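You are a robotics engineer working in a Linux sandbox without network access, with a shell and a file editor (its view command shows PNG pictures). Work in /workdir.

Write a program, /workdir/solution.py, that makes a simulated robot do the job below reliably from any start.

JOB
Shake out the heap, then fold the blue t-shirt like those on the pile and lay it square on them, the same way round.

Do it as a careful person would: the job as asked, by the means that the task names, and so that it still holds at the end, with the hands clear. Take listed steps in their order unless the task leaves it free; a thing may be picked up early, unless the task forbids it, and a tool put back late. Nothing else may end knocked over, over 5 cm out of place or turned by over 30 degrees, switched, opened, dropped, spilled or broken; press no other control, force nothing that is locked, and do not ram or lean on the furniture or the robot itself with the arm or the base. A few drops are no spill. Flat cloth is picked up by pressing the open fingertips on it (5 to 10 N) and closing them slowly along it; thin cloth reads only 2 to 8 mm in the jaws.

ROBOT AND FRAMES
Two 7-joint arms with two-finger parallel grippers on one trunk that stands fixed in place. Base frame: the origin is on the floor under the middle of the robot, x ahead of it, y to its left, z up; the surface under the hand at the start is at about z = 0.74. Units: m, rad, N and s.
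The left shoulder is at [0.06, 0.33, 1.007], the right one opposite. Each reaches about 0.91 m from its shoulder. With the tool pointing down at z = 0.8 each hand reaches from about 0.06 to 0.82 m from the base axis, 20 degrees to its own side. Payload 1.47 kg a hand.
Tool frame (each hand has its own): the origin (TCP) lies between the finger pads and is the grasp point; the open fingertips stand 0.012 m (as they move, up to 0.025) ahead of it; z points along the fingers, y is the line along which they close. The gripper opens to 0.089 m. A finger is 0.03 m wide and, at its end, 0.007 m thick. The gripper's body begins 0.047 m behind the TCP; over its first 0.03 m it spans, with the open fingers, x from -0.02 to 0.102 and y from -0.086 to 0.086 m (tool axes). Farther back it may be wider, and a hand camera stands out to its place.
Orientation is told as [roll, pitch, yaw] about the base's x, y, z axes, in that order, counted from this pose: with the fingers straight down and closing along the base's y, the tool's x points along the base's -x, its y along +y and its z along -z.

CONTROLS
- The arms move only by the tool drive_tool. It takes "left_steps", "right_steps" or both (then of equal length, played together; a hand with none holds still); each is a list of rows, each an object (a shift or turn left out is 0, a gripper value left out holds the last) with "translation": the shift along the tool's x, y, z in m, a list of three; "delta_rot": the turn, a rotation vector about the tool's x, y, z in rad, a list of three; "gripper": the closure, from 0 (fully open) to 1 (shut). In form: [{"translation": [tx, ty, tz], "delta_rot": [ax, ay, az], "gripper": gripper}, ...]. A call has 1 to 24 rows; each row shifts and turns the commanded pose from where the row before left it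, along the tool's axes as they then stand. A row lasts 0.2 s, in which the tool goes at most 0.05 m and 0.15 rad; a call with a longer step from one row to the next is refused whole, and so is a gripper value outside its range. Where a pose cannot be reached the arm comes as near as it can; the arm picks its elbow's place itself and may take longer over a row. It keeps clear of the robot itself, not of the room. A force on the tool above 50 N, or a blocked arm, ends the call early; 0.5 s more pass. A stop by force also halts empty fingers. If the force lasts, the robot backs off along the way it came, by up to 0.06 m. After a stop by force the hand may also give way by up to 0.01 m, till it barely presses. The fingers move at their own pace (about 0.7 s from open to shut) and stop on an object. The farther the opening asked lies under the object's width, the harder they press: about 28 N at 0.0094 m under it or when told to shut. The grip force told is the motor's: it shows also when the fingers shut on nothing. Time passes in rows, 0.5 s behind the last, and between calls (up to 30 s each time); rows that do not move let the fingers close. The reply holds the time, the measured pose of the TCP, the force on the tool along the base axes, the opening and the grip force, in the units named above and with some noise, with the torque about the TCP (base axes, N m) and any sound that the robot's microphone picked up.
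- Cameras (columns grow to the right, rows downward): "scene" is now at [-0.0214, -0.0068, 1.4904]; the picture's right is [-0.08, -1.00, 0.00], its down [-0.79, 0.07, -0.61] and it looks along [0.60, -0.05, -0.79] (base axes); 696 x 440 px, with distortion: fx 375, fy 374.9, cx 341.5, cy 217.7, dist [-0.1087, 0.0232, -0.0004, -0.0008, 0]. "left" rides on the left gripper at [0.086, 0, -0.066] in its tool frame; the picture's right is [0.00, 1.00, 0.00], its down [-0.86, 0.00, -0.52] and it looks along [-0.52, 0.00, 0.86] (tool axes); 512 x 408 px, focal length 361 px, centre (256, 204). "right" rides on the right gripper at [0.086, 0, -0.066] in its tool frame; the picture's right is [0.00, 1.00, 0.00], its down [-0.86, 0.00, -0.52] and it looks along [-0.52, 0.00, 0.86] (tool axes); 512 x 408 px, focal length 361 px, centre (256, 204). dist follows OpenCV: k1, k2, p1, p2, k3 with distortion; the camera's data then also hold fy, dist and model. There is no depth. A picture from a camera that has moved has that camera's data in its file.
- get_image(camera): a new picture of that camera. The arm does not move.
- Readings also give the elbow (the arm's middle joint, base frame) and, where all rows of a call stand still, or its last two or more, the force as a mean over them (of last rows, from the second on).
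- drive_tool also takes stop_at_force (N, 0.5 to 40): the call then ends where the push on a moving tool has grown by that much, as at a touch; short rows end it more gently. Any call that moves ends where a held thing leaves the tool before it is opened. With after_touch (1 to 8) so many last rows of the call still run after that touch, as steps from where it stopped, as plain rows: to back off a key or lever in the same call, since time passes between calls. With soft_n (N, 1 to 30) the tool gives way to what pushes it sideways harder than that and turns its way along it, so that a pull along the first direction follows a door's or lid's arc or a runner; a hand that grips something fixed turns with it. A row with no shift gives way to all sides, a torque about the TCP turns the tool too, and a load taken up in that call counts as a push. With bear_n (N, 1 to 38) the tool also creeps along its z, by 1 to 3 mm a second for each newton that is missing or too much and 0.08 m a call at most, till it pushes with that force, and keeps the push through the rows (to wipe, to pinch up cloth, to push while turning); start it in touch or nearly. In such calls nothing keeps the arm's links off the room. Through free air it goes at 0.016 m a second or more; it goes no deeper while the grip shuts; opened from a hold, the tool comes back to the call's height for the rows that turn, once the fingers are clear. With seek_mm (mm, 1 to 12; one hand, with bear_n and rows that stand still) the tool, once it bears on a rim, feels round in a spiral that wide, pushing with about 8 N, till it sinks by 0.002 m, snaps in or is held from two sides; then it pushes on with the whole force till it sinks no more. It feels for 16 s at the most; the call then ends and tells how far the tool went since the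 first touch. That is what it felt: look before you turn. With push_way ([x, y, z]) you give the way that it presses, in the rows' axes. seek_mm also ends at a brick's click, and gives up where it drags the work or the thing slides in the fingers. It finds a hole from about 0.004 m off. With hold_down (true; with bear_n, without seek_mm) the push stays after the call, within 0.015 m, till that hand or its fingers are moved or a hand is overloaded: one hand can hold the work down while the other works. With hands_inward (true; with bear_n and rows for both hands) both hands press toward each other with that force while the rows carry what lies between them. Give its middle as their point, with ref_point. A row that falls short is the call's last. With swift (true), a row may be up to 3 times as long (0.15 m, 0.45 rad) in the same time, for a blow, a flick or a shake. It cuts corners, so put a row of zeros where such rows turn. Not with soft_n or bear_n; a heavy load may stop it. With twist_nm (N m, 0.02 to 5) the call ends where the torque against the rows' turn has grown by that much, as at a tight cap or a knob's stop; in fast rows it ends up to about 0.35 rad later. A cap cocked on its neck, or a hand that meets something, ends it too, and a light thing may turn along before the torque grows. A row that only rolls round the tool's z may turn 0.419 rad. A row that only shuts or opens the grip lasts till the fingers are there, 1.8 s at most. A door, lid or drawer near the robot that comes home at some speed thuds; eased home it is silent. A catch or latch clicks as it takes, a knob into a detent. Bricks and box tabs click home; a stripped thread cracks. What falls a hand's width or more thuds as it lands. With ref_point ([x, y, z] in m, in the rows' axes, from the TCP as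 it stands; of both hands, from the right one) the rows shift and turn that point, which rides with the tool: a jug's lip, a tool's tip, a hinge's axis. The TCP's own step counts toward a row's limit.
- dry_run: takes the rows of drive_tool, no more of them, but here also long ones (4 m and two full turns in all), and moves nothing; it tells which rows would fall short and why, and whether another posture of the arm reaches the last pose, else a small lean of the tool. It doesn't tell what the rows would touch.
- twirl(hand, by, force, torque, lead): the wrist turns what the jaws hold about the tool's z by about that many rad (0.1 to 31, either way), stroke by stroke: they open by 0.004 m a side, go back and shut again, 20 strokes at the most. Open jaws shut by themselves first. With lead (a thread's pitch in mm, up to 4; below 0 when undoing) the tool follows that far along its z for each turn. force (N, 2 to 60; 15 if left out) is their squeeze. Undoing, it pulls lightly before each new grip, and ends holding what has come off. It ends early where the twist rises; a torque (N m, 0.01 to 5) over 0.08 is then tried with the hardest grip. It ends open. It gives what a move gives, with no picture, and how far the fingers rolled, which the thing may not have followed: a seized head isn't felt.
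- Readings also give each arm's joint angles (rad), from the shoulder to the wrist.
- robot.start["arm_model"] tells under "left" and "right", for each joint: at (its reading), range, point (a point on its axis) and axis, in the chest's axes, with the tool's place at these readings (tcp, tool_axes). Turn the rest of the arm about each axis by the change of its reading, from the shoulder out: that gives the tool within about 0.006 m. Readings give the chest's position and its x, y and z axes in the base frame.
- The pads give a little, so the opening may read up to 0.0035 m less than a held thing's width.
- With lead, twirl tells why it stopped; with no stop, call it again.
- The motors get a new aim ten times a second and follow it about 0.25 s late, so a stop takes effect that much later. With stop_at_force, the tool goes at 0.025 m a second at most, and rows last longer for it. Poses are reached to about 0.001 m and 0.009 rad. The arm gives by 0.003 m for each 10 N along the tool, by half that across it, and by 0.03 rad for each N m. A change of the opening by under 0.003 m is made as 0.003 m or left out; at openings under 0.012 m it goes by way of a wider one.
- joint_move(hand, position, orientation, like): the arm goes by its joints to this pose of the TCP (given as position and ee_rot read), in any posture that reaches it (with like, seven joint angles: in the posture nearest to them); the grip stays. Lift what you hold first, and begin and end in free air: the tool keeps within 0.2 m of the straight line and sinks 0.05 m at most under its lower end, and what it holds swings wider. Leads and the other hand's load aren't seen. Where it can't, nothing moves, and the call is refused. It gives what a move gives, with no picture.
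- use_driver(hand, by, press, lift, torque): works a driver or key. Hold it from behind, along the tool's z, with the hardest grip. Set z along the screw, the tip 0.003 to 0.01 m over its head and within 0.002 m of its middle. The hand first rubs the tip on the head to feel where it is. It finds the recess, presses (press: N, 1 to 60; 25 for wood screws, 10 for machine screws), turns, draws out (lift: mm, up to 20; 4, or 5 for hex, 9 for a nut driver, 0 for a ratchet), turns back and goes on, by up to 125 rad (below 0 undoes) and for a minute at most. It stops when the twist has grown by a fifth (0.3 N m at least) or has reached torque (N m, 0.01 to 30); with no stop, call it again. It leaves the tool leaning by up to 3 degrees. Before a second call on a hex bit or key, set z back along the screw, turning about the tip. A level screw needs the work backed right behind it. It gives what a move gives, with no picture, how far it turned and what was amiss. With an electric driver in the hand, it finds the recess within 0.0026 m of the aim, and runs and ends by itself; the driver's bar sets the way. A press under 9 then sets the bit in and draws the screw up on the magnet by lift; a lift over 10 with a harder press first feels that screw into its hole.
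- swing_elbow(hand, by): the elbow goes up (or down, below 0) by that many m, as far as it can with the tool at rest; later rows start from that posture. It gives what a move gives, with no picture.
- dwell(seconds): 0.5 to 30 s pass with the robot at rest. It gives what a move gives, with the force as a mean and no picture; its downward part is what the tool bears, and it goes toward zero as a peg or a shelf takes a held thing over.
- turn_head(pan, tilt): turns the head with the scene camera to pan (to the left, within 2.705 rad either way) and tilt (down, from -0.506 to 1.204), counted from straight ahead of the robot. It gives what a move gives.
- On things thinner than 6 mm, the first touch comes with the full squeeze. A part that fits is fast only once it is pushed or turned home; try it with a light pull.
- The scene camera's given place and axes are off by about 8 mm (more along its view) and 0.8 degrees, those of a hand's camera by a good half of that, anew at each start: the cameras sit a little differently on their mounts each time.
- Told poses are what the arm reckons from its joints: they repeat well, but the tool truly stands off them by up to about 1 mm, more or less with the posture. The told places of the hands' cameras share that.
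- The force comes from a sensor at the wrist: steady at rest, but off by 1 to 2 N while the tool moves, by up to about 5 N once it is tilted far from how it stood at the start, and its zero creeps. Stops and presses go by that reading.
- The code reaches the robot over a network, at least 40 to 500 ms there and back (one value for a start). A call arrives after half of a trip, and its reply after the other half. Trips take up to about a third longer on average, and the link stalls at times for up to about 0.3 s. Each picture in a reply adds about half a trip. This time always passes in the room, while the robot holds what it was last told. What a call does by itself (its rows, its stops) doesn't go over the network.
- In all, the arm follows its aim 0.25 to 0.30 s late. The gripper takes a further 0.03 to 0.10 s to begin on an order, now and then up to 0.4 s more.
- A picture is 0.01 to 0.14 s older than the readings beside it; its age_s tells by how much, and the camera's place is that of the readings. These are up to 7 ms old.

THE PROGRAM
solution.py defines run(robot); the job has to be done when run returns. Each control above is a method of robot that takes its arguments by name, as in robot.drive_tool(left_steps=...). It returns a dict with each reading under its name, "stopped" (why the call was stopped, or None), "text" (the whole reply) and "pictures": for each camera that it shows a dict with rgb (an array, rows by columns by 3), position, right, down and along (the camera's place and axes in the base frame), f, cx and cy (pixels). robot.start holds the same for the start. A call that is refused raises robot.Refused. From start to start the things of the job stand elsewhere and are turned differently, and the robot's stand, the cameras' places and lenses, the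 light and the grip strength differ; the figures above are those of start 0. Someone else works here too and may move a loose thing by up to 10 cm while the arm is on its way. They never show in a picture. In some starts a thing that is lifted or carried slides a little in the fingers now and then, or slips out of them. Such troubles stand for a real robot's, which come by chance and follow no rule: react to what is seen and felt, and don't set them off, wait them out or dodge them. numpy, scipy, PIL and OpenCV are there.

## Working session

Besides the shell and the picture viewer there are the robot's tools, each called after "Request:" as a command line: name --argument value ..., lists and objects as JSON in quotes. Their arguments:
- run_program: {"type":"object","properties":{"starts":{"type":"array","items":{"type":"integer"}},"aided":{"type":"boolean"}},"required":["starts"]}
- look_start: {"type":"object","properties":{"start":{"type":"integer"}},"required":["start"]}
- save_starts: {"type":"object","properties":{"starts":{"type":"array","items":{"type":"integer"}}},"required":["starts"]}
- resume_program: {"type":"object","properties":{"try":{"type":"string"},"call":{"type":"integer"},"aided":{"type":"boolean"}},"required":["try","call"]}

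Start 0 reads:
clock: 0.0
left_position: [0.3661, 0.1394, 1.0954]
left_ee_rot: [0.0, 0.0, 0.002]
left_contact_force: [0.0, 0.0, 0.0]
left_wrist_torque: [0.0, 0.0, 0.0]
left_grip_width: 0.0888
left_gripper_force: 0.1
left_joint angles: [0.775, -0.4, -0.169, 2.059, -0.066, 1.477, -2.517]
left_elbow: [0.019, 0.3832, 1.2971]
right_position: [0.4112, -0.212, 1.0368]
right_ee_rot: [0.0, 0.0, 0.0]
right_contact_force: [0.0, 0.0, 0.0]
right_wrist_torque: [0.0, 0.0, 0.0]
right_grip_width: 0.0888
right_gripper_force: 0.0
right_joint angles: [1.136, -0.487, -0.66, 2.196, -0.298, 1.353, -2.541]
right_elbow: [0.047, -0.4351, 1.2849]
chest position: [-0.0001, -0.0002, 1.007]
chest axes: [[1.0, 0.0004, 0.0], [-0.0004, 1.0, 0.0], [0.0, 0.0, 1.0]]
head pan, tilt: [-0.084, 0.918]
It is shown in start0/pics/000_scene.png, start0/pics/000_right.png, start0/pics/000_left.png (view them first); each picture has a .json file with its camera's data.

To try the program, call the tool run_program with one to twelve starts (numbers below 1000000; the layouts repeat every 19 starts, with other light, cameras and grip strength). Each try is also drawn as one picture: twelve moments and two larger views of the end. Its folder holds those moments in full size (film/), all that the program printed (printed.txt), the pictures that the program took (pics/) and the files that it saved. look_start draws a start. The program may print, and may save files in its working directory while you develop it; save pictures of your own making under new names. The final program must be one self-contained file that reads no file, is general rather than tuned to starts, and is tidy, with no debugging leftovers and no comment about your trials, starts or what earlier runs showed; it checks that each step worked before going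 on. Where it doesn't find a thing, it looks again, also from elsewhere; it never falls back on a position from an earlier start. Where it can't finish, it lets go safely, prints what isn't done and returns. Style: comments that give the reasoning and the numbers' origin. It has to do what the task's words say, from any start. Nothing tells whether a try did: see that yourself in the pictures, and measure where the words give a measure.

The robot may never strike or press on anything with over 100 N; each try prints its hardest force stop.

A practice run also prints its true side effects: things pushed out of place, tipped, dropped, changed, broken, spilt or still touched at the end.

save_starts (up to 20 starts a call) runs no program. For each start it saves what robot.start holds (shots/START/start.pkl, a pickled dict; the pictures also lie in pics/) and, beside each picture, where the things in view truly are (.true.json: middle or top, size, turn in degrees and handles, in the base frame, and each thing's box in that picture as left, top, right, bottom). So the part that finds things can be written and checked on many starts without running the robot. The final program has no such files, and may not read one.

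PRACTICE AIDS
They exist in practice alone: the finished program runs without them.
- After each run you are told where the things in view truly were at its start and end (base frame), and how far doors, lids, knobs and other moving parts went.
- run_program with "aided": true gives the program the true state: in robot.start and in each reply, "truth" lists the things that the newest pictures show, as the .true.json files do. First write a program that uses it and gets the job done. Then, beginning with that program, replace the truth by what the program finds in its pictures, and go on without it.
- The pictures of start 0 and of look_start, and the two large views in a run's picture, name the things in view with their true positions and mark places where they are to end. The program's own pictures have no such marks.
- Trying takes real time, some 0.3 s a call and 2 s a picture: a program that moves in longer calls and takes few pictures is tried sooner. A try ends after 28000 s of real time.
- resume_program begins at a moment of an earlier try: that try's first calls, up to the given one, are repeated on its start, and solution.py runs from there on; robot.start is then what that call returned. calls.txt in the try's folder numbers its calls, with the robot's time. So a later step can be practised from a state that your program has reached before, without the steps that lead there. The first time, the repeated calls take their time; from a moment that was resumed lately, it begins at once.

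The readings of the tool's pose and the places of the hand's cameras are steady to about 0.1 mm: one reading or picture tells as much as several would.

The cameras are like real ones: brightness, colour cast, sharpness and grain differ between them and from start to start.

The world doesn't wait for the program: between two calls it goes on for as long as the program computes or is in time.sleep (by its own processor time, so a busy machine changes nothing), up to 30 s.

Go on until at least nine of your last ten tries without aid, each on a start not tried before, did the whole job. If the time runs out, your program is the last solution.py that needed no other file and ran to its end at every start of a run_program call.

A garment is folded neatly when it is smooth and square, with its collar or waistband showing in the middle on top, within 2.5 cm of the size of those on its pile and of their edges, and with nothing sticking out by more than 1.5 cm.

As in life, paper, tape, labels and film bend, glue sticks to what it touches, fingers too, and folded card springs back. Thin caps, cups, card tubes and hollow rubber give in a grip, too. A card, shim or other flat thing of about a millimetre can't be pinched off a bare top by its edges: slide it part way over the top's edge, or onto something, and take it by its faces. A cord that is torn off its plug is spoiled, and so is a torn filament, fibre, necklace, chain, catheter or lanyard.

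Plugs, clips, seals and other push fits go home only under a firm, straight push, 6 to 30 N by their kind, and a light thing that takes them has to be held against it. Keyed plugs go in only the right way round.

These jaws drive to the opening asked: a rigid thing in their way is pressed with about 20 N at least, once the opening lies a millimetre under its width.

```bash
cd /workdir; ls -laR . | head -50; cat start0/pics/*.json; nproc; free -g; python3 -c "import numpy, scipy, cv2, PIL; print(numpy.__version__, scipy.__version__, cv2.__version__, PIL.__version__)"; pip list 2>/dev/null
```

```text
.:
total 16
drwxr-xr-x  4 agent agent 4096 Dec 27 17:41 .
drwxr-xr-x 22 root  root  4096 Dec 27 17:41 ..
drwxr-xr-x  2 agent agent 4096 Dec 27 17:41 pics
drwxr-xr-x  3 agent agent 4096 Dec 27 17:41 start0

./pics:
total 8
drwxr-xr-x 2 agent agent 4096 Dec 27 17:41 .
drwxr-xr-x 4 agent agent 4096 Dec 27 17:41 ..

./start0:
total 12
drwxr-xr-x 3 agent agent 4096 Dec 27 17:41 .
drwxr-xr-x 4 agent agent 4096 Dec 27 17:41 ..
drwxr-xr-x 2 agent agent 4096 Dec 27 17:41 pics

./start0/pics:
total 920
drwxr-xr-x 2 agent agent   4096 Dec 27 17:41 .
drwxr-xr-x 3 agent agent   4096 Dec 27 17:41 ..
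-rw-r--r-- 1 agent agent    191 Jan  1  1970 000_left.json
-rw-r--r-- 1 agent agent 246069 Jan  1  1970 000_left.png
-rw-r--r-- 1 agent agent    197 Jan  1  1970 000_right.json
-rw-r--r-- 1 agent agent 303794 Jan  1  1970 000_right.png
-rw-r--r-- 1 agent agent    280 Jan  1  1970 000_scene.json
-rw-r--r-- 1 agent agent 361403 Jan  1  1970 000_scene.png
{"position": [0.2794, 0.1389, 1.1619], "right": [-0.0009, 1.0, -0.0005], "down": [0.8566, 0.001, 0.516], "along": [0.516, -0.0, -0.8566], "f": 360.8, "cx": 256.0, "cy": 204.0, "age_s": 0.101}{"position": [0.3256, -0.2124, 1.1038], "right": [0.0004, 1.0, 0.0001], "down": [0.8569, -0.0004, 0.5156], "along": [0.5156, -0.0001, -0.8569], "f": 360.8, "cx": 256.0, "cy": 204.0, "age_s": 0.101}{"position": [-0.0214, -0.0068, 1.4904], "right": [-0.0829, -0.9966, 0.0], "down": [-0.7919, 0.0658, -0.6071], "along": [0.605, -0.0503, -0.7946], "f": 375.0, "cx": 341.5, "cy": 217.7, "fy": 374.9, "dist": [-0.1087, 0.0232, -0.0004, -0.0008, 0], "model": "radial", "age_s": 0.111}2
               total        used        free      shared  buff/cache   available
Mem:               3           0           3           0           0           3
Swap:              0           0           0
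2.3.5 1.16.1 4.12.0 12.3.0
```

View /workdir/start0/pics/000_scene.png

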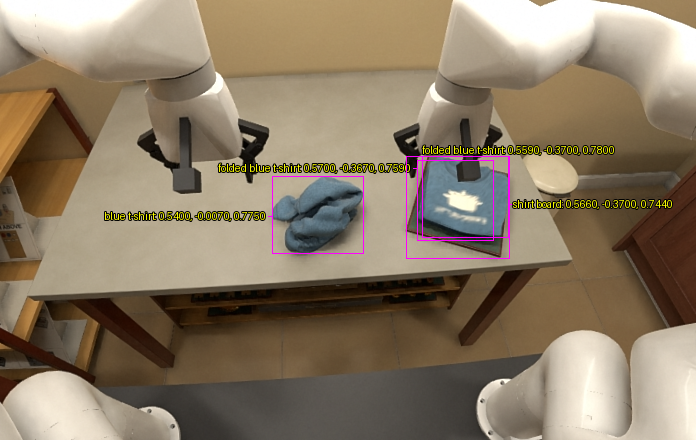

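View /workdir/start0/pics/000_left.png

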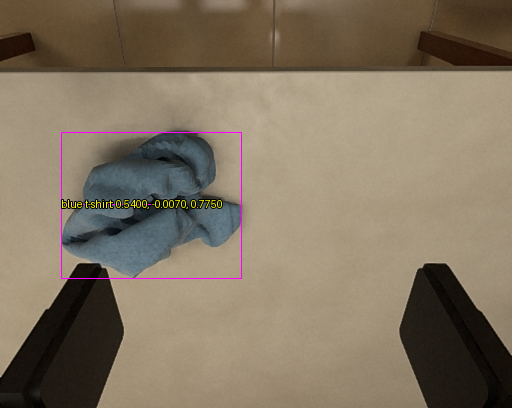

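View /workdir/start0/pics/000_right.png

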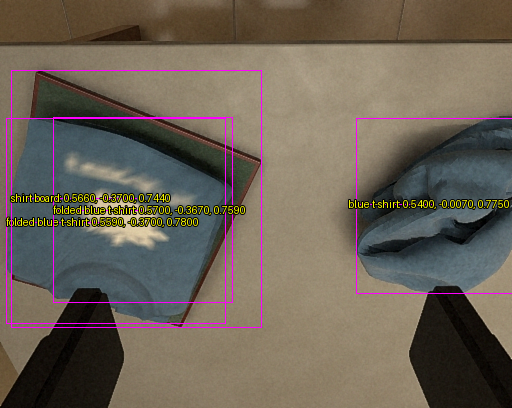

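Request:
save_starts --starts '[0,1,2,3,4,5,6,7,8,9,10,11,12,13,14,15,16,17,18]'

```text
shots/0: start.pkl, pics/000_scene.true.json, pics/000_right.true.json, pics/000_left.true.json
shots/1: start.pkl, pics/000_scene.true.json, pics/000_right.true.json, pics/000_left.true.json
shots/2: start.pkl, pics/000_scene.true.json, pics/000_right.true.json, pics/000_left.true.json
shots/3: start.pkl, pics/000_scene.true.json, pics/000_right.true.json, pics/000_left.true.json
shots/4: start.pkl, pics/000_scene.true.json, pics/000_right.true.json, pics/000_left.true.json
shots/5: start.pkl, pics/000_scene.true.json, pics/000_right.true.json, pics/000_left.true.json
shots/6: start.pkl, pics/000_scene.true.json, pics/000_right.true.json, pics/000_left.true.json
shots/7: start.pkl, pics/000_scene.true.json, pics/000_right.true.json, pics/000_left.true.json
shots/8: start.pkl, pics/000_scene.true.json, pics/000_right.true.json, pics/000_left.true.json
shots/9: start.pkl, pics/000_scene.true.json, pics/000_right.true.json, pics/000_left.true.json
shots/10: start.pkl, pics/000_scene.true.json, pics/000_right.true.json, pics/000_left.true.json
shots/11: start.pkl, pics/000_scene.true.json, pics/000_right.true.json, pics/000_left.true.json
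shots/12: start.pkl, pics/000_scene.true.json, pics/000_right.true.json, pics/000_left.true.json
shots/13: start.pkl, pics/000_scene.true.json, pics/000_right.true.json, pics/000_left.true.json
shots/14: start.pkl, pics/000_scene.true.json, pics/000_right.true.json, pics/000_left.true.json
shots/15: start.pkl, pics/000_scene.true.json, pics/000_right.true.json, pics/000_left.true.json
shots/16: start.pkl, pics/000_scene.true.json, pics/000_right.true.json, pics/000_left.true.json
shots/17: start.pkl, pics/000_scene.true.json, pics/000_right.true.json, pics/000_left.true.json
shots/18: start.pkl, pics/000_scene.true.json, pics/000_right.true.json, pics/000_left.true.json
```

Request:
look_start --start 1

```text
clock: 0.0
left_position: [0.4399, 0.1433, 1.045]
left_ee_rot: [0.0, 0.0, 0.0]
left_contact_force: [0.0, 0.0, 0.0]
left_wrist_torque: [0.0, 0.0, 0.0]
left_grip_width: 0.0888
left_gripper_force: 0.0
left_joint angles: [0.84, -0.202, -0.347, 2.018, -0.07, 1.314, -2.623]
left_elbow: [0.0661, 0.3502, 1.3041]
right_position: [0.4328, -0.1644, 1.0459]
right_ee_rot: [0.0, 0.0, 0.0]
right_contact_force: [0.0, 0.0, 0.0]
right_wrist_torque: [0.0, 0.0, 0.0]
right_grip_width: 0.0888
right_gripper_force: 0.1
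right_joint angles: [1.15, -0.311, -0.635, 2.063, -0.187, 1.335, -2.559]
right_elbow: [0.0689, -0.3881, 1.2989]
chest position: [0.0001, 0.0001, 1.007]
chest axes: [[1.0, 0.0004, 0.0], [-0.0004, 1.0, 0.0], [0.0, 0.0, 1.0]]
head pan, tilt: [0.091, 0.909]
pictures: runs/002_start1/pics/000_scene.png, runs/002_start1/pics/000_right.png, runs/002_start1/pics/000_left.png
```

```bash
cd /workdir; cat shots/0/pics/000_scene.true.json; echo; python3 -c "
import pickle,json
import numpy as np
s=pickle.load(open('shots/0/start.pkl','rb'))
for k,v in s.items():
    if k=='pictures':
        for c,p in v.items(): print(c,{a:(b if a!='rgb' else b.shape) for a,b in p.items()})
    else: print(k,repr(v))
for i in range(19):
    t=json.load(open(f'shots/{i}/pics/000_scene.true.json'))
    print(i)
    for x in (t if isinstance(t,list) else t['things']): print('   ',x)
"
python3 -c "
from PIL import Image
for part in range(3):
    W=Image.new('RGB',(696*2,440*4))
    for j in range(8):
        i=part*8+j
        if i>18: break
        W.paste(Image.open(f'shots/{i}/pics/000_scene.png'),((j%2)*696,(j//2)*440))
    W.save(f'pics/sheet{part}.png')
"
```

```text
{"time_s": 0.0, "things": [{"name": "blue t-shirt", "centre": [0.54, -0.007, 0.775], "corners": [[0.447, 0.067, 0.743], [0.553, -0.107, 0.8], [0.628, -0.049, 0.771], [0.58, 0.11, 0.743]], "top_z": 0.842, "own_corners": [[0.538, -0.072, 0.741], [0.515, -0.007, 0.741], [0.593, 0.087, 0.741], [0.585, -0.001, 0.741]], "lies_open": 0.17, "neck": [0.567, -0.002, 0.816], "box": [272, 176, 363, 253]}, {"name": "folded blue t-shirt", "centre": [0.559, -0.37, 0.78], "size": [0.215, 0.244, 0.021], "yaw": -113.0, "tilt": 0, "foot_top_z": [0.77, 0.79], "box": [422, 156, 508, 237]}, {"name": "folded blue t-shirt", "centre": [0.57, -0.367, 0.759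], "size": [0.215, 0.244, 0.021], "yaw": -115.0, "tilt": 0, "foot_top_z": [0.747, 0.771], "box": [417, 160, 493, 240]}, {"name": "shirt board", "centre": [0.566, -0.37, 0.744], "size": [0.23, 0.28, 0.009], "yaw": -114.0, "tilt": 0, "foot_top_z": [0.74, 0.749], "box": [406, 156, 509, 258]}]}
stopped None
text 'clock: 0.0\nleft_position: [0.3661, 0.1394, 1.0954]\nleft_ee_rot: [0.0, 0.0, 0.002]\nleft_contact_force: [0.0, 0.0, 0.0]\nleft_wrist_torque: [0.0, 0.0, 0.0]\nleft_grip_width: 0.0888\nleft_gripper_force: 0.1\nleft_joint angles: [0.775, -0.4, -0.169, 2.059, -0.066, 1.477, -2.517]\nleft_elbow: [0.019, 0.3832, 1.2971]\nright_position: [0.4112, -0.212, 1.0368]\nright_ee_rot: [0.0, 0.0, 0.0]\nright_contact_force: [0.0, 0.0, 0.0]\nright_wrist_torque: [0.0, 0.0, 0.0]\nright_grip_width: 0.0888\nright_gripper_force: 0.0\nright_joint angles: [1.136, -0.487, -0.66, 2.196, -0.298, 1.353, -2.541]\nright_elbow: [0.047, -0.4351, 1.2849]\nchest position: [-0.0001, -0.0002, 1.007]\nchest axes: [[1.0, 0.0004, 0.0], [-0.0004, 1.0, 0.0], [0.0, 0.0, 1.0]]\nhead pan, tilt: [-0.084, 0.918]'
clock 0.0
left_position [0.3661, 0.1394, 1.0954]
left_ee_rot [0.0, 0.0, 0.002]
left_contact_force [0.0, 0.0, 0.0]
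left_wrist_torque [0.0, 0.0, 0.0]
left_grip_width 0.0888
left_gripper_force 0.1
left_joint angles [0.775, -0.4, -0.169, 2.059, -0.066, 1.477, -2.517]
left_elbow [0.019, 0.3832, 1.2971]
right_position [0.4112, -0.212, 1.0368]
right_ee_rot [0.0, 0.0, 0.0]
right_contact_force [0.0, 0.0, 0.0]
right_wrist_torque [0.0, 0.0, 0.0]
right_grip_width 0.0888
right_gripper_force 0.0
right_joint angles [1.136, -0.487, -0.66, 2.196, -0.298, 1.353, -2.541]
right_elbow [0.047, -0.4351, 1.2849]
chest position [-0.0001, -0.0002, 1.007]
chest axes [[1.0, 0.0004, 0.0], [-0.0004, 1.0, 0.0], [0.0, 0.0, 1.0]]
head pan, tilt [-0.084, 0.918]
scene {'position': array([-0.0214, -0.0068,  1.4904]), 'right': array([-0.0829, -0.9966,  0.    ]), 'down': array([-0.7919,  0.0658, -0.6071]), 'along': array([ 0.605 , -0.0503, -0.7946]), 'f': 375.0, 'cx': 341.5, 'cy': 217.7, 'fy': 374.9, 'dist': array([-0.1087,  0.0232, -0.0004, -0.0008,  0.    ]), 'model': 'radial', 'age_s': 0.111, 'rgb': (440, 696, 3)}
right {'position': array([ 0.3256, -0.2124,  1.1038]), 'right': array([4.e-04, 1.e+00, 1.e-04]), 'down': array([ 8.569e-01, -4.000e-04,  5.156e-01]), 'along': array([ 5.156e-01, -1.000e-04, -8.569e-01]), 'f': 360.8, 'cx': 256.0, 'cy': 204.0, 'age_s': 0.101, 'rgb': (408, 512, 3)}
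left {'position': array([0.2794, 0.1389, 1.1619]), 'right': array([-9.e-04,  1.e+00, -5.e-04]), 'down': array([0.8566, 0.001 , 0.516 ]), 'along': array([ 0.516 , -0.    , -0.8566]), 'f': 360.8, 'cx': 256.0, 'cy': 204.0, 'age_s': 0.101, 'rgb': (408, 512, 3)}
arm_model {'left': {'at': [0.77423, -0.39985, -0.17017, 2.05862, -0.06615, 1.47742, -2.51659], 'range': [[-3.05433, 3.05433], [-2.02458, 2.05949], [-3.05433, 3.05433], [-0.05236, 3.15905], [-3.05433, 3.05433], [-1.65806, 3.10669], [-3.05433, 3.05433]], 'point': [[0.06, 0.33, 0.0], [0.06, 0.33, 0.0], [-0.0215, 0.4097, 0.2699], [0.0188, 0.3828, 0.29], [0.3044, 0.1836, 0.3352], [0.3044, 0.1836, 0.3352], [0.3662, 0.1392, 0.2382]], 'axis': [[0.0, 0.0, -1.0], [0.6992, 0.7149, 0.0], [0.2783, -0.2722, -0.9211], [0.5776, 0.8137, -0.0659], [-0.8083, 0.5813, 0.0929], [0.5839, 0.8119, -0.0001], [-0.0002, 0.0003, 1.0]], 'slides': [False, False, False, False, False, False, False], 'tcp': [0.3662, 0.1392, 0.0884], 'tool_axes': [[-1.0, -0.0015, -0.0002], [-0.0015, 1.0, -0.0003], [0.0002, -0.0003, -1.0]]}, 'right': {'at': [1.13586, -0.48695, -0.65939, 2.19528, -0.29775, 1.35263, -2.5405], 'range': [[-3.05433, 3.05433], [-2.02458, 2.05949], [-3.05433, 3.05433], [-0.05236, 3.15905], [-3.05433, 3.05433], [-1.65806, 3.10669], [-3.05433, 3.05433]], 'point': [[0.06, -0.33, 0.0], [0.06, -0.33, 0.0], [0.0022, -0.4544, 0.2589], [0.0468, -0.4346, 0.2784], [0.3486, -0.2551, 0.2765], [0.3486, -0.2551, 0.2765], [0.4112, -0.2121, 0.1795]], 'axis': [[0.0, 0.0, 1.0], [-0.9069, 0.4214, 0.0], [-0.1972, -0.4244, 0.8837], [-0.4886, 0.8241, 0.2867], [0.8048, 0.5526, -0.2166], [-0.5659, 0.8244, 0.0003], [-0.0003, 0.0002, -1.0]], 'slides': [False, False, False, False, False, False, False], 'tcp': [0.4112, -0.212, 0.0297], 'tool_axes': [[-1.0, -0.0004, 0.0003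], [-0.0004, 1.0, 0.0002], [-0.0003, 0.0002, -1.0]]}}
0
    {'name': 'blue t-shirt', 'centre': [0.54, -0.007, 0.775], 'corners': [[0.447, 0.067, 0.743], [0.553, -0.107, 0.8], [0.628, -0.049, 0.771], [0.58, 0.11, 0.743]], 'top_z': 0.842, 'own_corners': [[0.538, -0.072, 0.741], [0.515, -0.007, 0.741], [0.593, 0.087, 0.741], [0.585, -0.001, 0.741]], 'lies_open': 0.17, 'neck': [0.567, -0.002, 0.816], 'box': [272, 176, 363, 253]}
    {'name': 'folded blue t-shirt', 'centre': [0.559, -0.37, 0.78], 'size': [0.215, 0.244, 0.021], 'yaw': -113.0, 'tilt': 0, 'foot_top_z': [0.77, 0.79], 'box': [422, 156, 508, 237]}
    {'name': 'folded blue t-shirt', 'centre': [0.57, -0.367, 0.759], 'size': [0.215, 0.244, 0.021], 'yaw': -115.0, 'tilt': 0, 'foot_top_z': [0.747, 0.771], 'box': [417, 160, 493, 240]}
    {'name': 'shirt board', 'centre': [0.566, -0.37, 0.744], 'size': [0.23, 0.28, 0.009], 'yaw': -114.0, 'tilt': 0, 'foot_top_z': [0.74, 0.749], 'box': [406, 156, 509, 258]}
1
    {'name': 'blue t-shirt', 'centre': [0.546, 0.014, 0.775], 'corners': [[0.429, -0.006, 0.743], [0.628, -0.044, 0.799], [0.636, 0.051, 0.771], [0.486, 0.122, 0.743]], 'top_z': 0.842, 'own_corners': [[0.593, -0.032, 0.741], [0.529, -0.004, 0.741], [0.512, 0.116, 0.741], [0.572, 0.051, 0.741]], 'lies_open': 0.17, 'neck': [0.56, 0.037, 0.816], 'box': [314, 185, 386, 261]}
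    {'name': 'folded blue t-shirt', 'centre': [0.45, -0.347, 0.78], 'size': [0.215, 0.244, 0.021], 'yaw': -102.0, 'tilt': 0, 'foot_top_z': [0.77, 0.79], 'box': [454, 215, 534, 302]}
    {'name': 'folded blue t-shirt', 'centre': [0.46, -0.35, 0.759], 'size': [0.215, 0.244, 0.021], 'yaw': -104.0, 'tilt': 0, 'foot_top_z': [0.747, 0.771], 'box': [447, 217, 524, 303]}
    {'name': 'shirt board', 'centre': [0.456, -0.346, 0.744], 'size': [0.23, 0.28, 0.009], 'yaw': -103.0, 'tilt': 0, 'foot_top_z': [0.74, 0.749], 'box': [437, 210, 532, 321]}
2
    {'name': 'blue t-shirt', 'centre': [0.643, -0.052, 0.775], 'corners': [[0.525, -0.034, 0.743], [0.702, -0.133, 0.799], [0.739, -0.045, 0.771], [0.62, 0.07, 0.743]], 'top_z': 0.842, 'own_corners': [[0.672, -0.11, 0.741], [0.621, -0.064, 0.741], [0.643, 0.056, 0.741], [0.679, -0.025, 0.741]], 'lies_open': 0.17, 'neck': [0.663, -0.034, 0.816], 'box': [309, 185, 393, 264]}
    {'name': 'folded blue t-shirt', 'centre': [0.552, -0.362, 0.78], 'size': [0.215, 0.244, 0.021], 'yaw': -90.0, 'tilt': 0, 'foot_top_z': [0.77, 0.79], 'box': [442, 206, 548, 285]}
    {'name': 'folded blue t-shirt', 'centre': [0.56, -0.359, 0.759], 'size': [0.215, 0.244, 0.021], 'yaw': -93.0, 'tilt': 0, 'foot_top_z': [0.747, 0.771], 'box': [440, 210, 540, 289]}
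3
    {'name': 'blue t-shirt', 'centre': [0.608, 0.019, 0.775], 'corners': [[0.498, 0.064, 0.743], [0.648, -0.074, 0.799], [0.704, 0.003, 0.771], [0.615, 0.142, 0.743]], 'top_z': 0.842, 'own_corners': [[0.624, -0.045, 0.741], [0.584, 0.013, 0.741], [0.633, 0.124, 0.741], [0.65, 0.037, 0.741]], 'lies_open': 0.17, 'neck': [0.632, 0.031, 0.816], 'box': [326, 188, 400, 251]}
    {'name': 'folded blue t-shirt', 'centre': [0.548, -0.29, 0.78], 'size': [0.215, 0.244, 0.021], 'yaw': -99.0, 'tilt': 0, 'foot_top_z': [0.77, 0.79], 'box': [440, 206, 515, 281]}
    {'name': 'folded blue t-shirt', 'centre': [0.558, -0.294, 0.759], 'size': [0.215, 0.244, 0.021], 'yaw': -102.0, 'tilt': 0, 'foot_top_z': [0.747, 0.771], 'box': [435, 207, 505, 283]}
    {'name': 'shirt board', 'centre': [0.554, -0.288, 0.744], 'size': [0.23, 0.28, 0.009], 'yaw': -101.0, 'tilt': 0, 'foot_top_z': [0.74, 0.749], 'box': [425, 202, 514, 300]}
4
    {'name': 'blue t-shirt', 'centre': [0.413, -0.01, 0.775], 'corners': [[0.303, 0.034, 0.743], [0.444, -0.1, 0.799], [0.51, -0.024, 0.771], [0.418, 0.114, 0.743]], 'top_z': 0.842, 'own_corners': [[0.43, -0.073, 0.741], [0.39, -0.016, 0.741], [0.437, 0.096, 0.741], [0.455, 0.009, 0.741]], 'lies_open': 0.17, 'neck': [0.437, 0.003, 0.816], 'box': [323, 180, 422, 266]}
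    {'name': 'folded blue t-shirt', 'centre': [0.431, -0.336, 0.78], 'size': [0.215, 0.244, 0.021], 'yaw': -97.0, 'tilt': 0, 'foot_top_z': [0.77, 0.79], 'box': [478, 180, 569, 281]}
    {'name': 'folded blue t-shirt', 'centre': [0.44, -0.339, 0.759], 'size': [0.215, 0.244, 0.021], 'yaw': -99.0, 'tilt': 0, 'foot_top_z': [0.747, 0.771], 'box': [471, 182, 557, 282]}
    {'name': 'shirt board', 'centre': [0.436, -0.334, 0.744], 'size': [0.23, 0.28, 0.009], 'yaw': -98.0, 'tilt': 0, 'foot_top_z': [0.74, 0.749], 'box': [459, 175, 566, 302]}
5
    {'name': 'blue t-shirt', 'centre': [0.529, -0.112, 0.775], 'corners': [[0.411, -0.093, 0.743], [0.588, -0.193, 0.799], [0.626, -0.105, 0.771], [0.506, 0.01, 0.743]], 'top_z': 0.842, 'own_corners': [[0.559, -0.17, 0.741], [0.507, -0.123, 0.741], [0.529, -0.004, 0.741], [0.565, -0.084, 0.741]], 'lies_open': 0.17, 'neck': [0.549, -0.094, 0.816], 'box': [317, 180, 403, 266]}
    {'name': 'folded blue t-shirt', 'centre': [0.425, -0.427, 0.78], 'size': [0.215, 0.244, 0.021], 'yaw': -98.0, 'tilt': 0, 'foot_top_z': [0.77, 0.79], 'box': [459, 199, 564, 288]}
    {'name': 'folded blue t-shirt', 'centre': [0.434, -0.431, 0.759], 'size': [0.215, 0.244, 0.021], 'yaw': -100.0, 'tilt': 0, 'foot_top_z': [0.747, 0.771], 'box': [456, 203, 555, 290]}
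    {'name': 'shirt board', 'centre': [0.431, -0.425, 0.744], 'size': [0.23, 0.28, 0.009], 'yaw': -99.0, 'tilt': 0, 'foot_top_z': [0.74, 0.749], 'box': [448, 197, 567, 304]}
6
    {'name': 'blue t-shirt', 'centre': [0.549, -0.273, 0.775], 'corners': [[0.434, -0.245, 0.743], [0.602, -0.358, 0.799], [0.646, -0.274, 0.771], [0.537, -0.15, 0.743]], 'top_z': 0.842, 'own_corners': [[0.574, -0.333, 0.741], [0.526, -0.283, 0.741], [0.558, -0.166, 0.741], [0.587, -0.249, 0.741]], 'lies_open': 0.17, 'neck': [0.571, -0.257, 0.816], 'box': [335, 175, 405, 245]}
    {'name': 'folded blue t-shirt', 'centre': [0.437, -0.57, 0.78], 'size': [0.215, 0.244, 0.021], 'yaw': -94.0, 'tilt': 0, 'foot_top_z': [0.77, 0.79], 'box': [441, 181, 533, 248]}
    {'name': 'folded blue t-shirt', 'centre': [0.447, -0.57, 0.759], 'size': [0.215, 0.244, 0.021], 'yaw': -97.0, 'tilt': 0, 'foot_top_z': [0.747, 0.771], 'box': [437, 190, 526, 250]}
    {'name': 'shirt board', 'centre': [0.443, -0.567, 0.744], 'size': [0.23, 0.28, 0.009], 'yaw': -95.0, 'tilt': 0, 'foot_top_z': [0.74, 0.749], 'box': [428, 180, 537, 265]}
7
    {'name': 'blue t-shirt', 'centre': [0.651, -0.083, 0.775], 'corners': [[0.537, -0.048, 0.743], [0.699, -0.171, 0.8], [0.748, -0.09, 0.771], [0.646, 0.041, 0.743]], 'top_z': 0.842, 'own_corners': [[0.672, -0.144, 0.741], [0.628, -0.091, 0.741], [0.666, 0.024, 0.741], [0.691, -0.061, 0.741]], 'lies_open': 0.17, 'neck': [0.674, -0.068, 0.816], 'box': [327, 180, 398, 245]}
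    {'name': 'folded blue t-shirt', 'centre': [0.544, -0.357, 0.78], 'size': [0.215, 0.244, 0.021], 'yaw': -85.0, 'tilt': 0, 'foot_top_z': [0.77, 0.79], 'box': [425, 201, 517, 270]}
    {'name': 'folded blue t-shirt', 'centre': [0.556, -0.349, 0.759], 'size': [0.215, 0.244, 0.021], 'yaw': -88.0, 'tilt': 0, 'foot_top_z': [0.747, 0.771], 'box': [422, 208, 510, 272]}
    {'name': 'shirt board', 'centre': [0.549, -0.354, 0.744], 'size': [0.23, 0.28, 0.009], 'yaw': -87.0, 'tilt': 0, 'foot_top_z': [0.74, 0.749], 'box': [415, 201, 522, 285]}
8
    {'name': 'blue t-shirt', 'centre': [0.491, -0.087, 0.775], 'corners': [[0.384, -0.034, 0.743], [0.523, -0.182, 0.8], [0.585, -0.109, 0.771], [0.506, 0.036, 0.743]], 'top_z': 0.842, 'own_corners': [[0.502, -0.151, 0.741], [0.466, -0.091, 0.741], [0.523, 0.016, 0.741], [0.533, -0.071, 0.741]], 'lies_open': 0.17, 'neck': [0.516, -0.076, 0.816], 'box': [280, 178, 362, 256]}
    {'name': 'folded blue t-shirt', 'centre': [0.45, -0.354, 0.78], 'size': [0.215, 0.244, 0.021], 'yaw': -90.0, 'tilt': 0, 'foot_top_z': [0.77, 0.79], 'box': [385, 168, 484, 247]}
    {'name': 'folded blue t-shirt', 'centre': [0.459, -0.351, 0.759], 'size': [0.215, 0.244, 0.021], 'yaw': -93.0, 'tilt': 0, 'foot_top_z': [0.747, 0.771], 'box': [383, 179, 476, 249]}
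    {'name': 'shirt board', 'centre': [0.456, -0.351, 0.744], 'size': [0.23, 0.28, 0.009], 'yaw': -91.0, 'tilt': 0, 'foot_top_z': [0.74, 0.749], 'box': [374, 166, 489, 264]}
9
    {'name': 'blue t-shirt', 'centre': [0.487, -0.068, 0.775], 'corners': [[0.395, 0.007, 0.743], [0.488, -0.163, 0.799], [0.574, -0.111, 0.771], [0.529, 0.048, 0.743]], 'top_z': 0.842, 'own_corners': [[0.483, -0.134, 0.741], [0.462, -0.067, 0.741], [0.541, 0.025, 0.741], [0.532, -0.063, 0.741]], 'lies_open': 0.17, 'neck': [0.514, -0.063, 0.816], 'box': [263, 181, 356, 263]}
    {'name': 'folded blue t-shirt', 'centre': [0.443, -0.368, 0.78], 'size': [0.215, 0.244, 0.021], 'yaw': -82.0, 'tilt': 0, 'foot_top_z': [0.77, 0.79], 'box': [388, 166, 502, 255]}
    {'name': 'folded blue t-shirt', 'centre': [0.455, -0.357, 0.759], 'size': [0.215, 0.244, 0.021], 'yaw': -85.0, 'tilt': 0, 'foot_top_z': [0.747, 0.771], 'box': [385, 184, 494, 257]}
    {'name': 'shirt board', 'centre': [0.448, -0.364, 0.744], 'size': [0.23, 0.28, 0.009], 'yaw': -84.0, 'tilt': 0, 'foot_top_z': [0.74, 0.749], 'box': [373, 161, 509, 277]}
10
    {'name': 'blue t-shirt', 'centre': [0.553, -0.048, 0.775], 'corners': [[0.451, 0.013, 0.743], [0.569, -0.141, 0.799], [0.646, -0.077, 0.771], [0.577, 0.074, 0.743]], 'top_z': 0.842, 'own_corners': [[0.559, -0.113, 0.741], [0.528, -0.05, 0.741], [0.593, 0.052, 0.741], [0.597, -0.036, 0.741]], 'lies_open': 0.17, 'neck': [0.579, -0.038, 0.816], 'box': [260, 185, 335, 254]}
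    {'name': 'folded blue t-shirt', 'centre': [0.503, -0.324, 0.78], 'size': [0.215, 0.244, 0.021], 'yaw': -91.0, 'tilt': 0, 'foot_top_z': [0.77, 0.79], 'box': [359, 179, 448, 248]}
    {'name': 'folded blue t-shirt', 'centre': [0.512, -0.321, 0.759], 'size': [0.215, 0.244, 0.021], 'yaw': -93.0, 'tilt': 0, 'foot_top_z': [0.747, 0.771], 'box': [357, 189, 442, 250]}
    {'name': 'shirt board', 'centre': [0.509, -0.322, 0.744], 'size': [0.23, 0.28, 0.009], 'yaw': -92.0, 'tilt': 0, 'foot_top_z': [0.74, 0.749], 'box': [351, 177, 453, 264]}
11
    {'name': 'blue t-shirt', 'centre': [0.535, -0.099, 0.775], 'corners': [[0.421, -0.064, 0.743], [0.583, -0.187, 0.8], [0.632, -0.105, 0.771], [0.529, 0.025, 0.743]], 'top_z': 0.843, 'own_corners': [[0.557, -0.16, 0.741], [0.512, -0.107, 0.741], [0.55, 0.008, 0.741], [0.575, -0.077, 0.741]], 'lies_open': 0.17, 'neck': [0.558, -0.084, 0.816], 'box': [258, 164, 341, 248]}
    {'name': 'folded blue t-shirt', 'centre': [0.469, -0.439, 0.78], 'size': [0.215, 0.244, 0.021], 'yaw': -72.0, 'tilt': 0, 'foot_top_z': [0.77, 0.79], 'box': [389, 149, 504, 236]}
    {'name': 'folded blue t-shirt', 'centre': [0.478, -0.426, 0.759], 'size': [0.215, 0.244, 0.021], 'yaw': -74.0, 'tilt': 0, 'foot_top_z': [0.747, 0.771], 'box': [386, 177, 484, 240]}
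    {'name': 'shirt board', 'centre': [0.474, -0.435, 0.744], 'size': [0.23, 0.28, 0.009], 'yaw': -73.0, 'tilt': 0, 'foot_top_z': [0.74, 0.749], 'box': [373, 147, 511, 258]}
12
    {'name': 'blue t-shirt', 'centre': [0.584, 0.042, 0.775], 'corners': [[0.465, 0.049, 0.743], [0.641, -0.035, 0.799], [0.68, 0.057, 0.771], [0.55, 0.161, 0.743]], 'top_z': 0.842, 'own_corners': [[0.619, -0.013, 0.741], [0.563, 0.028, 0.741], [0.574, 0.149, 0.741], [0.617, 0.072, 0.741]], 'lies_open': 0.17, 'neck': [0.603, 0.061, 0.816], 'box': [319, 185, 395, 256]}
    {'name': 'folded blue t-shirt', 'centre': [0.514, -0.293, 0.78], 'size': [0.215, 0.244, 0.021], 'yaw': -71.0, 'tilt': 0, 'foot_top_z': [0.77, 0.79], 'box': [440, 214, 545, 294]}
    {'name': 'folded blue t-shirt', 'centre': [0.523, -0.281, 0.759], 'size': [0.215, 0.244, 0.021], 'yaw': -73.0, 'tilt': 0, 'foot_top_z': [0.747, 0.771], 'box': [437, 223, 536, 296]}
    {'name': 'shirt board', 'centre': [0.519, -0.289, 0.744], 'size': [0.23, 0.28, 0.009], 'yaw': -72.0, 'tilt': 0, 'foot_top_z': [0.74, 0.749], 'box': [426, 211, 549, 313]}
13
    {'name': 'blue t-shirt', 'centre': [0.586, -0.084, 0.775], 'corners': [[0.469, -0.061, 0.743], [0.643, -0.166, 0.8], [0.683, -0.08, 0.771], [0.568, 0.039, 0.743]], 'top_z': 0.842, 'own_corners': [[0.614, -0.143, 0.741], [0.564, -0.094, 0.741], [0.59, 0.024, 0.741], [0.623, -0.058, 0.741]], 'lies_open': 0.17, 'neck': [0.607, -0.066, 0.816], 'box': [307, 185, 374, 251]}
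    {'name': 'folded blue t-shirt', 'centre': [0.493, -0.367, 0.78], 'size': [0.215, 0.244, 0.021], 'yaw': -95.0, 'tilt': 0, 'foot_top_z': [0.77, 0.79], 'box': [408, 200, 490, 267]}
    {'name': 'folded blue t-shirt', 'centre': [0.502, -0.368, 0.759], 'size': [0.215, 0.244, 0.021], 'yaw': -97.0, 'tilt': 0, 'foot_top_z': [0.747, 0.771], 'box': [406, 210, 484, 269]}
    {'name': 'shirt board', 'centre': [0.499, -0.365, 0.744], 'size': [0.23, 0.28, 0.009], 'yaw': -96.0, 'tilt': 0, 'foot_top_z': [0.74, 0.749], 'box': [401, 200, 494, 280]}
14
    {'name': 'blue t-shirt', 'centre': [0.563, 0.158, 0.775], 'corners': [[0.451, 0.196, 0.743], [0.598, 0.069, 0.799], [0.66, 0.148, 0.771], [0.562, 0.282, 0.743]], 'top_z': 0.842, 'own_corners': [[0.583, 0.096, 0.741], [0.54, 0.15, 0.741], [0.582, 0.264, 0.741], [0.604, 0.179, 0.741]], 'lies_open': 0.17, 'neck': [0.587, 0.172, 0.816], 'box': [267, 176, 361, 255]}
    {'name': 'folded blue t-shirt', 'centre': [0.47, -0.216, 0.78], 'size': [0.215, 0.244, 0.021], 'yaw': -100.0, 'tilt': 0, 'foot_top_z': [0.77, 0.79], 'box': [431, 216, 534, 324]}
    {'name': 'folded blue t-shirt', 'centre': [0.479, -0.22, 0.759], 'size': [0.215, 0.244, 0.021], 'yaw': -102.0, 'tilt': 0, 'foot_top_z': [0.747, 0.771], 'box': [425, 219, 517, 326]}
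    {'name': 'shirt board', 'centre': [0.475, -0.214, 0.744], 'size': [0.23, 0.28, 0.009], 'yaw': -101.0, 'tilt': 0, 'foot_top_z': [0.74, 0.749], 'box': [411, 210, 534, 348]}
15
    {'name': 'blue t-shirt', 'centre': [0.572, -0.01, 0.775], 'corners': [[0.455, 0.015, 0.743], [0.627, -0.093, 0.8], [0.669, -0.008, 0.771], [0.555, 0.113, 0.743]], 'top_z': 0.843, 'own_corners': [[0.598, -0.069, 0.741], [0.549, -0.02, 0.741], [0.577, 0.098, 0.741], [0.609, 0.016, 0.741]], 'lies_open': 0.17, 'neck': [0.593, 0.007, 0.816], 'box': [267, 175, 344, 254]}
    {'name': 'folded blue t-shirt', 'centre': [0.474, -0.378, 0.78], 'size': [0.215, 0.244, 0.021], 'yaw': -67.0, 'tilt': 0, 'foot_top_z': [0.77, 0.79], 'box': [406, 181, 520, 269]}
    {'name': 'folded blue t-shirt', 'centre': [0.482, -0.368, 0.759], 'size': [0.215, 0.244, 0.021], 'yaw': -70.0, 'tilt': 0, 'foot_top_z': [0.747, 0.771], 'box': [402, 207, 496, 272]}
    {'name': 'shirt board', 'centre': [0.478, -0.373, 0.744], 'size': [0.23, 0.28, 0.009], 'yaw': -68.0, 'tilt': 0, 'foot_top_z': [0.74, 0.749], 'box': [389, 177, 527, 291]}
16
    {'name': 'blue t-shirt', 'centre': [0.533, 0.03, 0.775], 'corners': [[0.414, 0.034, 0.743], [0.602, -0.042, 0.799], [0.628, 0.049, 0.771], [0.495, 0.148, 0.743]], 'top_z': 0.842, 'own_corners': [[0.569, -0.024, 0.741], [0.512, 0.016, 0.741], [0.519, 0.137, 0.741], [0.565, 0.062, 0.741]], 'lies_open': 0.17, 'neck': [0.551, 0.051, 0.816], 'box': [321, 187, 393, 257]}
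    {'name': 'folded blue t-shirt', 'centre': [0.381, -0.335, 0.78], 'size': [0.215, 0.244, 0.021], 'yaw': -90.0, 'tilt': 0, 'foot_top_z': [0.77, 0.79], 'box': [456, 236, 548, 327]}
    {'name': 'folded blue t-shirt', 'centre': [0.39, -0.331, 0.759], 'size': [0.215, 0.244, 0.021], 'yaw': -93.0, 'tilt': 0, 'foot_top_z': [0.747, 0.771], 'box': [453, 238, 538, 329]}
    {'name': 'shirt board', 'centre': [0.387, -0.332, 0.744], 'size': [0.23, 0.28, 0.009], 'yaw': -91.0, 'tilt': 0, 'foot_top_z': [0.74, 0.749], 'box': [448, 232, 549, 345]}
17
    {'name': 'blue t-shirt', 'centre': [0.639, 0.185, 0.775], 'corners': [[0.53, 0.232, 0.743], [0.676, 0.092, 0.8], [0.734, 0.167, 0.771], [0.648, 0.308, 0.743]], 'top_z': 0.842, 'own_corners': [[0.653, 0.121, 0.741], [0.615, 0.179, 0.741], [0.666, 0.289, 0.741], [0.681, 0.202, 0.741]], 'lies_open': 0.17, 'neck': [0.663, 0.197, 0.816], 'box': [280, 178, 367, 249]}
    {'name': 'folded blue t-shirt', 'centre': [0.579, -0.185, 0.78], 'size': [0.215, 0.244, 0.021], 'yaw': -75.0, 'tilt': 0, 'foot_top_z': [0.77, 0.79], 'box': [425, 215, 532, 296]}
    {'name': 'folded blue t-shirt', 'centre': [0.59, -0.172, 0.759], 'size': [0.215, 0.244, 0.021], 'yaw': -78.0, 'tilt': 0, 'foot_top_z': [0.747, 0.771], 'box': [422, 219, 523, 299]}
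    {'name': 'shirt board', 'centre': [0.584, -0.181, 0.744], 'size': [0.23, 0.28, 0.009], 'yaw': -77.0, 'tilt': 0, 'foot_top_z': [0.74, 0.749], 'box': [414, 213, 537, 312]}
18
    {'name': 'blue t-shirt', 'centre': [0.522, -0.042, 0.775], 'corners': [[0.429, 0.032, 0.743], [0.535, -0.142, 0.8], [0.61, -0.084, 0.771], [0.562, 0.075, 0.743]], 'top_z': 0.842, 'own_corners': [[0.52, -0.107, 0.741], [0.497, -0.042, 0.741], [0.575, 0.052, 0.741], [0.567, -0.036, 0.741]], 'lies_open': 0.17, 'neck': [0.549, -0.037, 0.816], 'box': [307, 189, 395, 261]}
    {'name': 'folded blue t-shirt', 'centre': [0.517, -0.34, 0.78], 'size': [0.215, 0.244, 0.021], 'yaw': -95.0, 'tilt': 0, 'foot_top_z': [0.77, 0.79], 'box': [427, 186, 515, 261]}
    {'name': 'folded blue t-shirt', 'centre': [0.526, -0.341, 0.759], 'size': [0.215, 0.244, 0.021], 'yaw': -97.0, 'tilt': 0, 'foot_top_z': [0.747, 0.771], 'box': [424, 189, 507, 264]}
    {'name': 'shirt board', 'centre': [0.522, -0.338, 0.744], 'size': [0.23, 0.28, 0.009], 'yaw': -96.0, 'tilt': 0, 'foot_top_z': [0.74, 0.749], 'box': [420, 183, 518, 278]}
```

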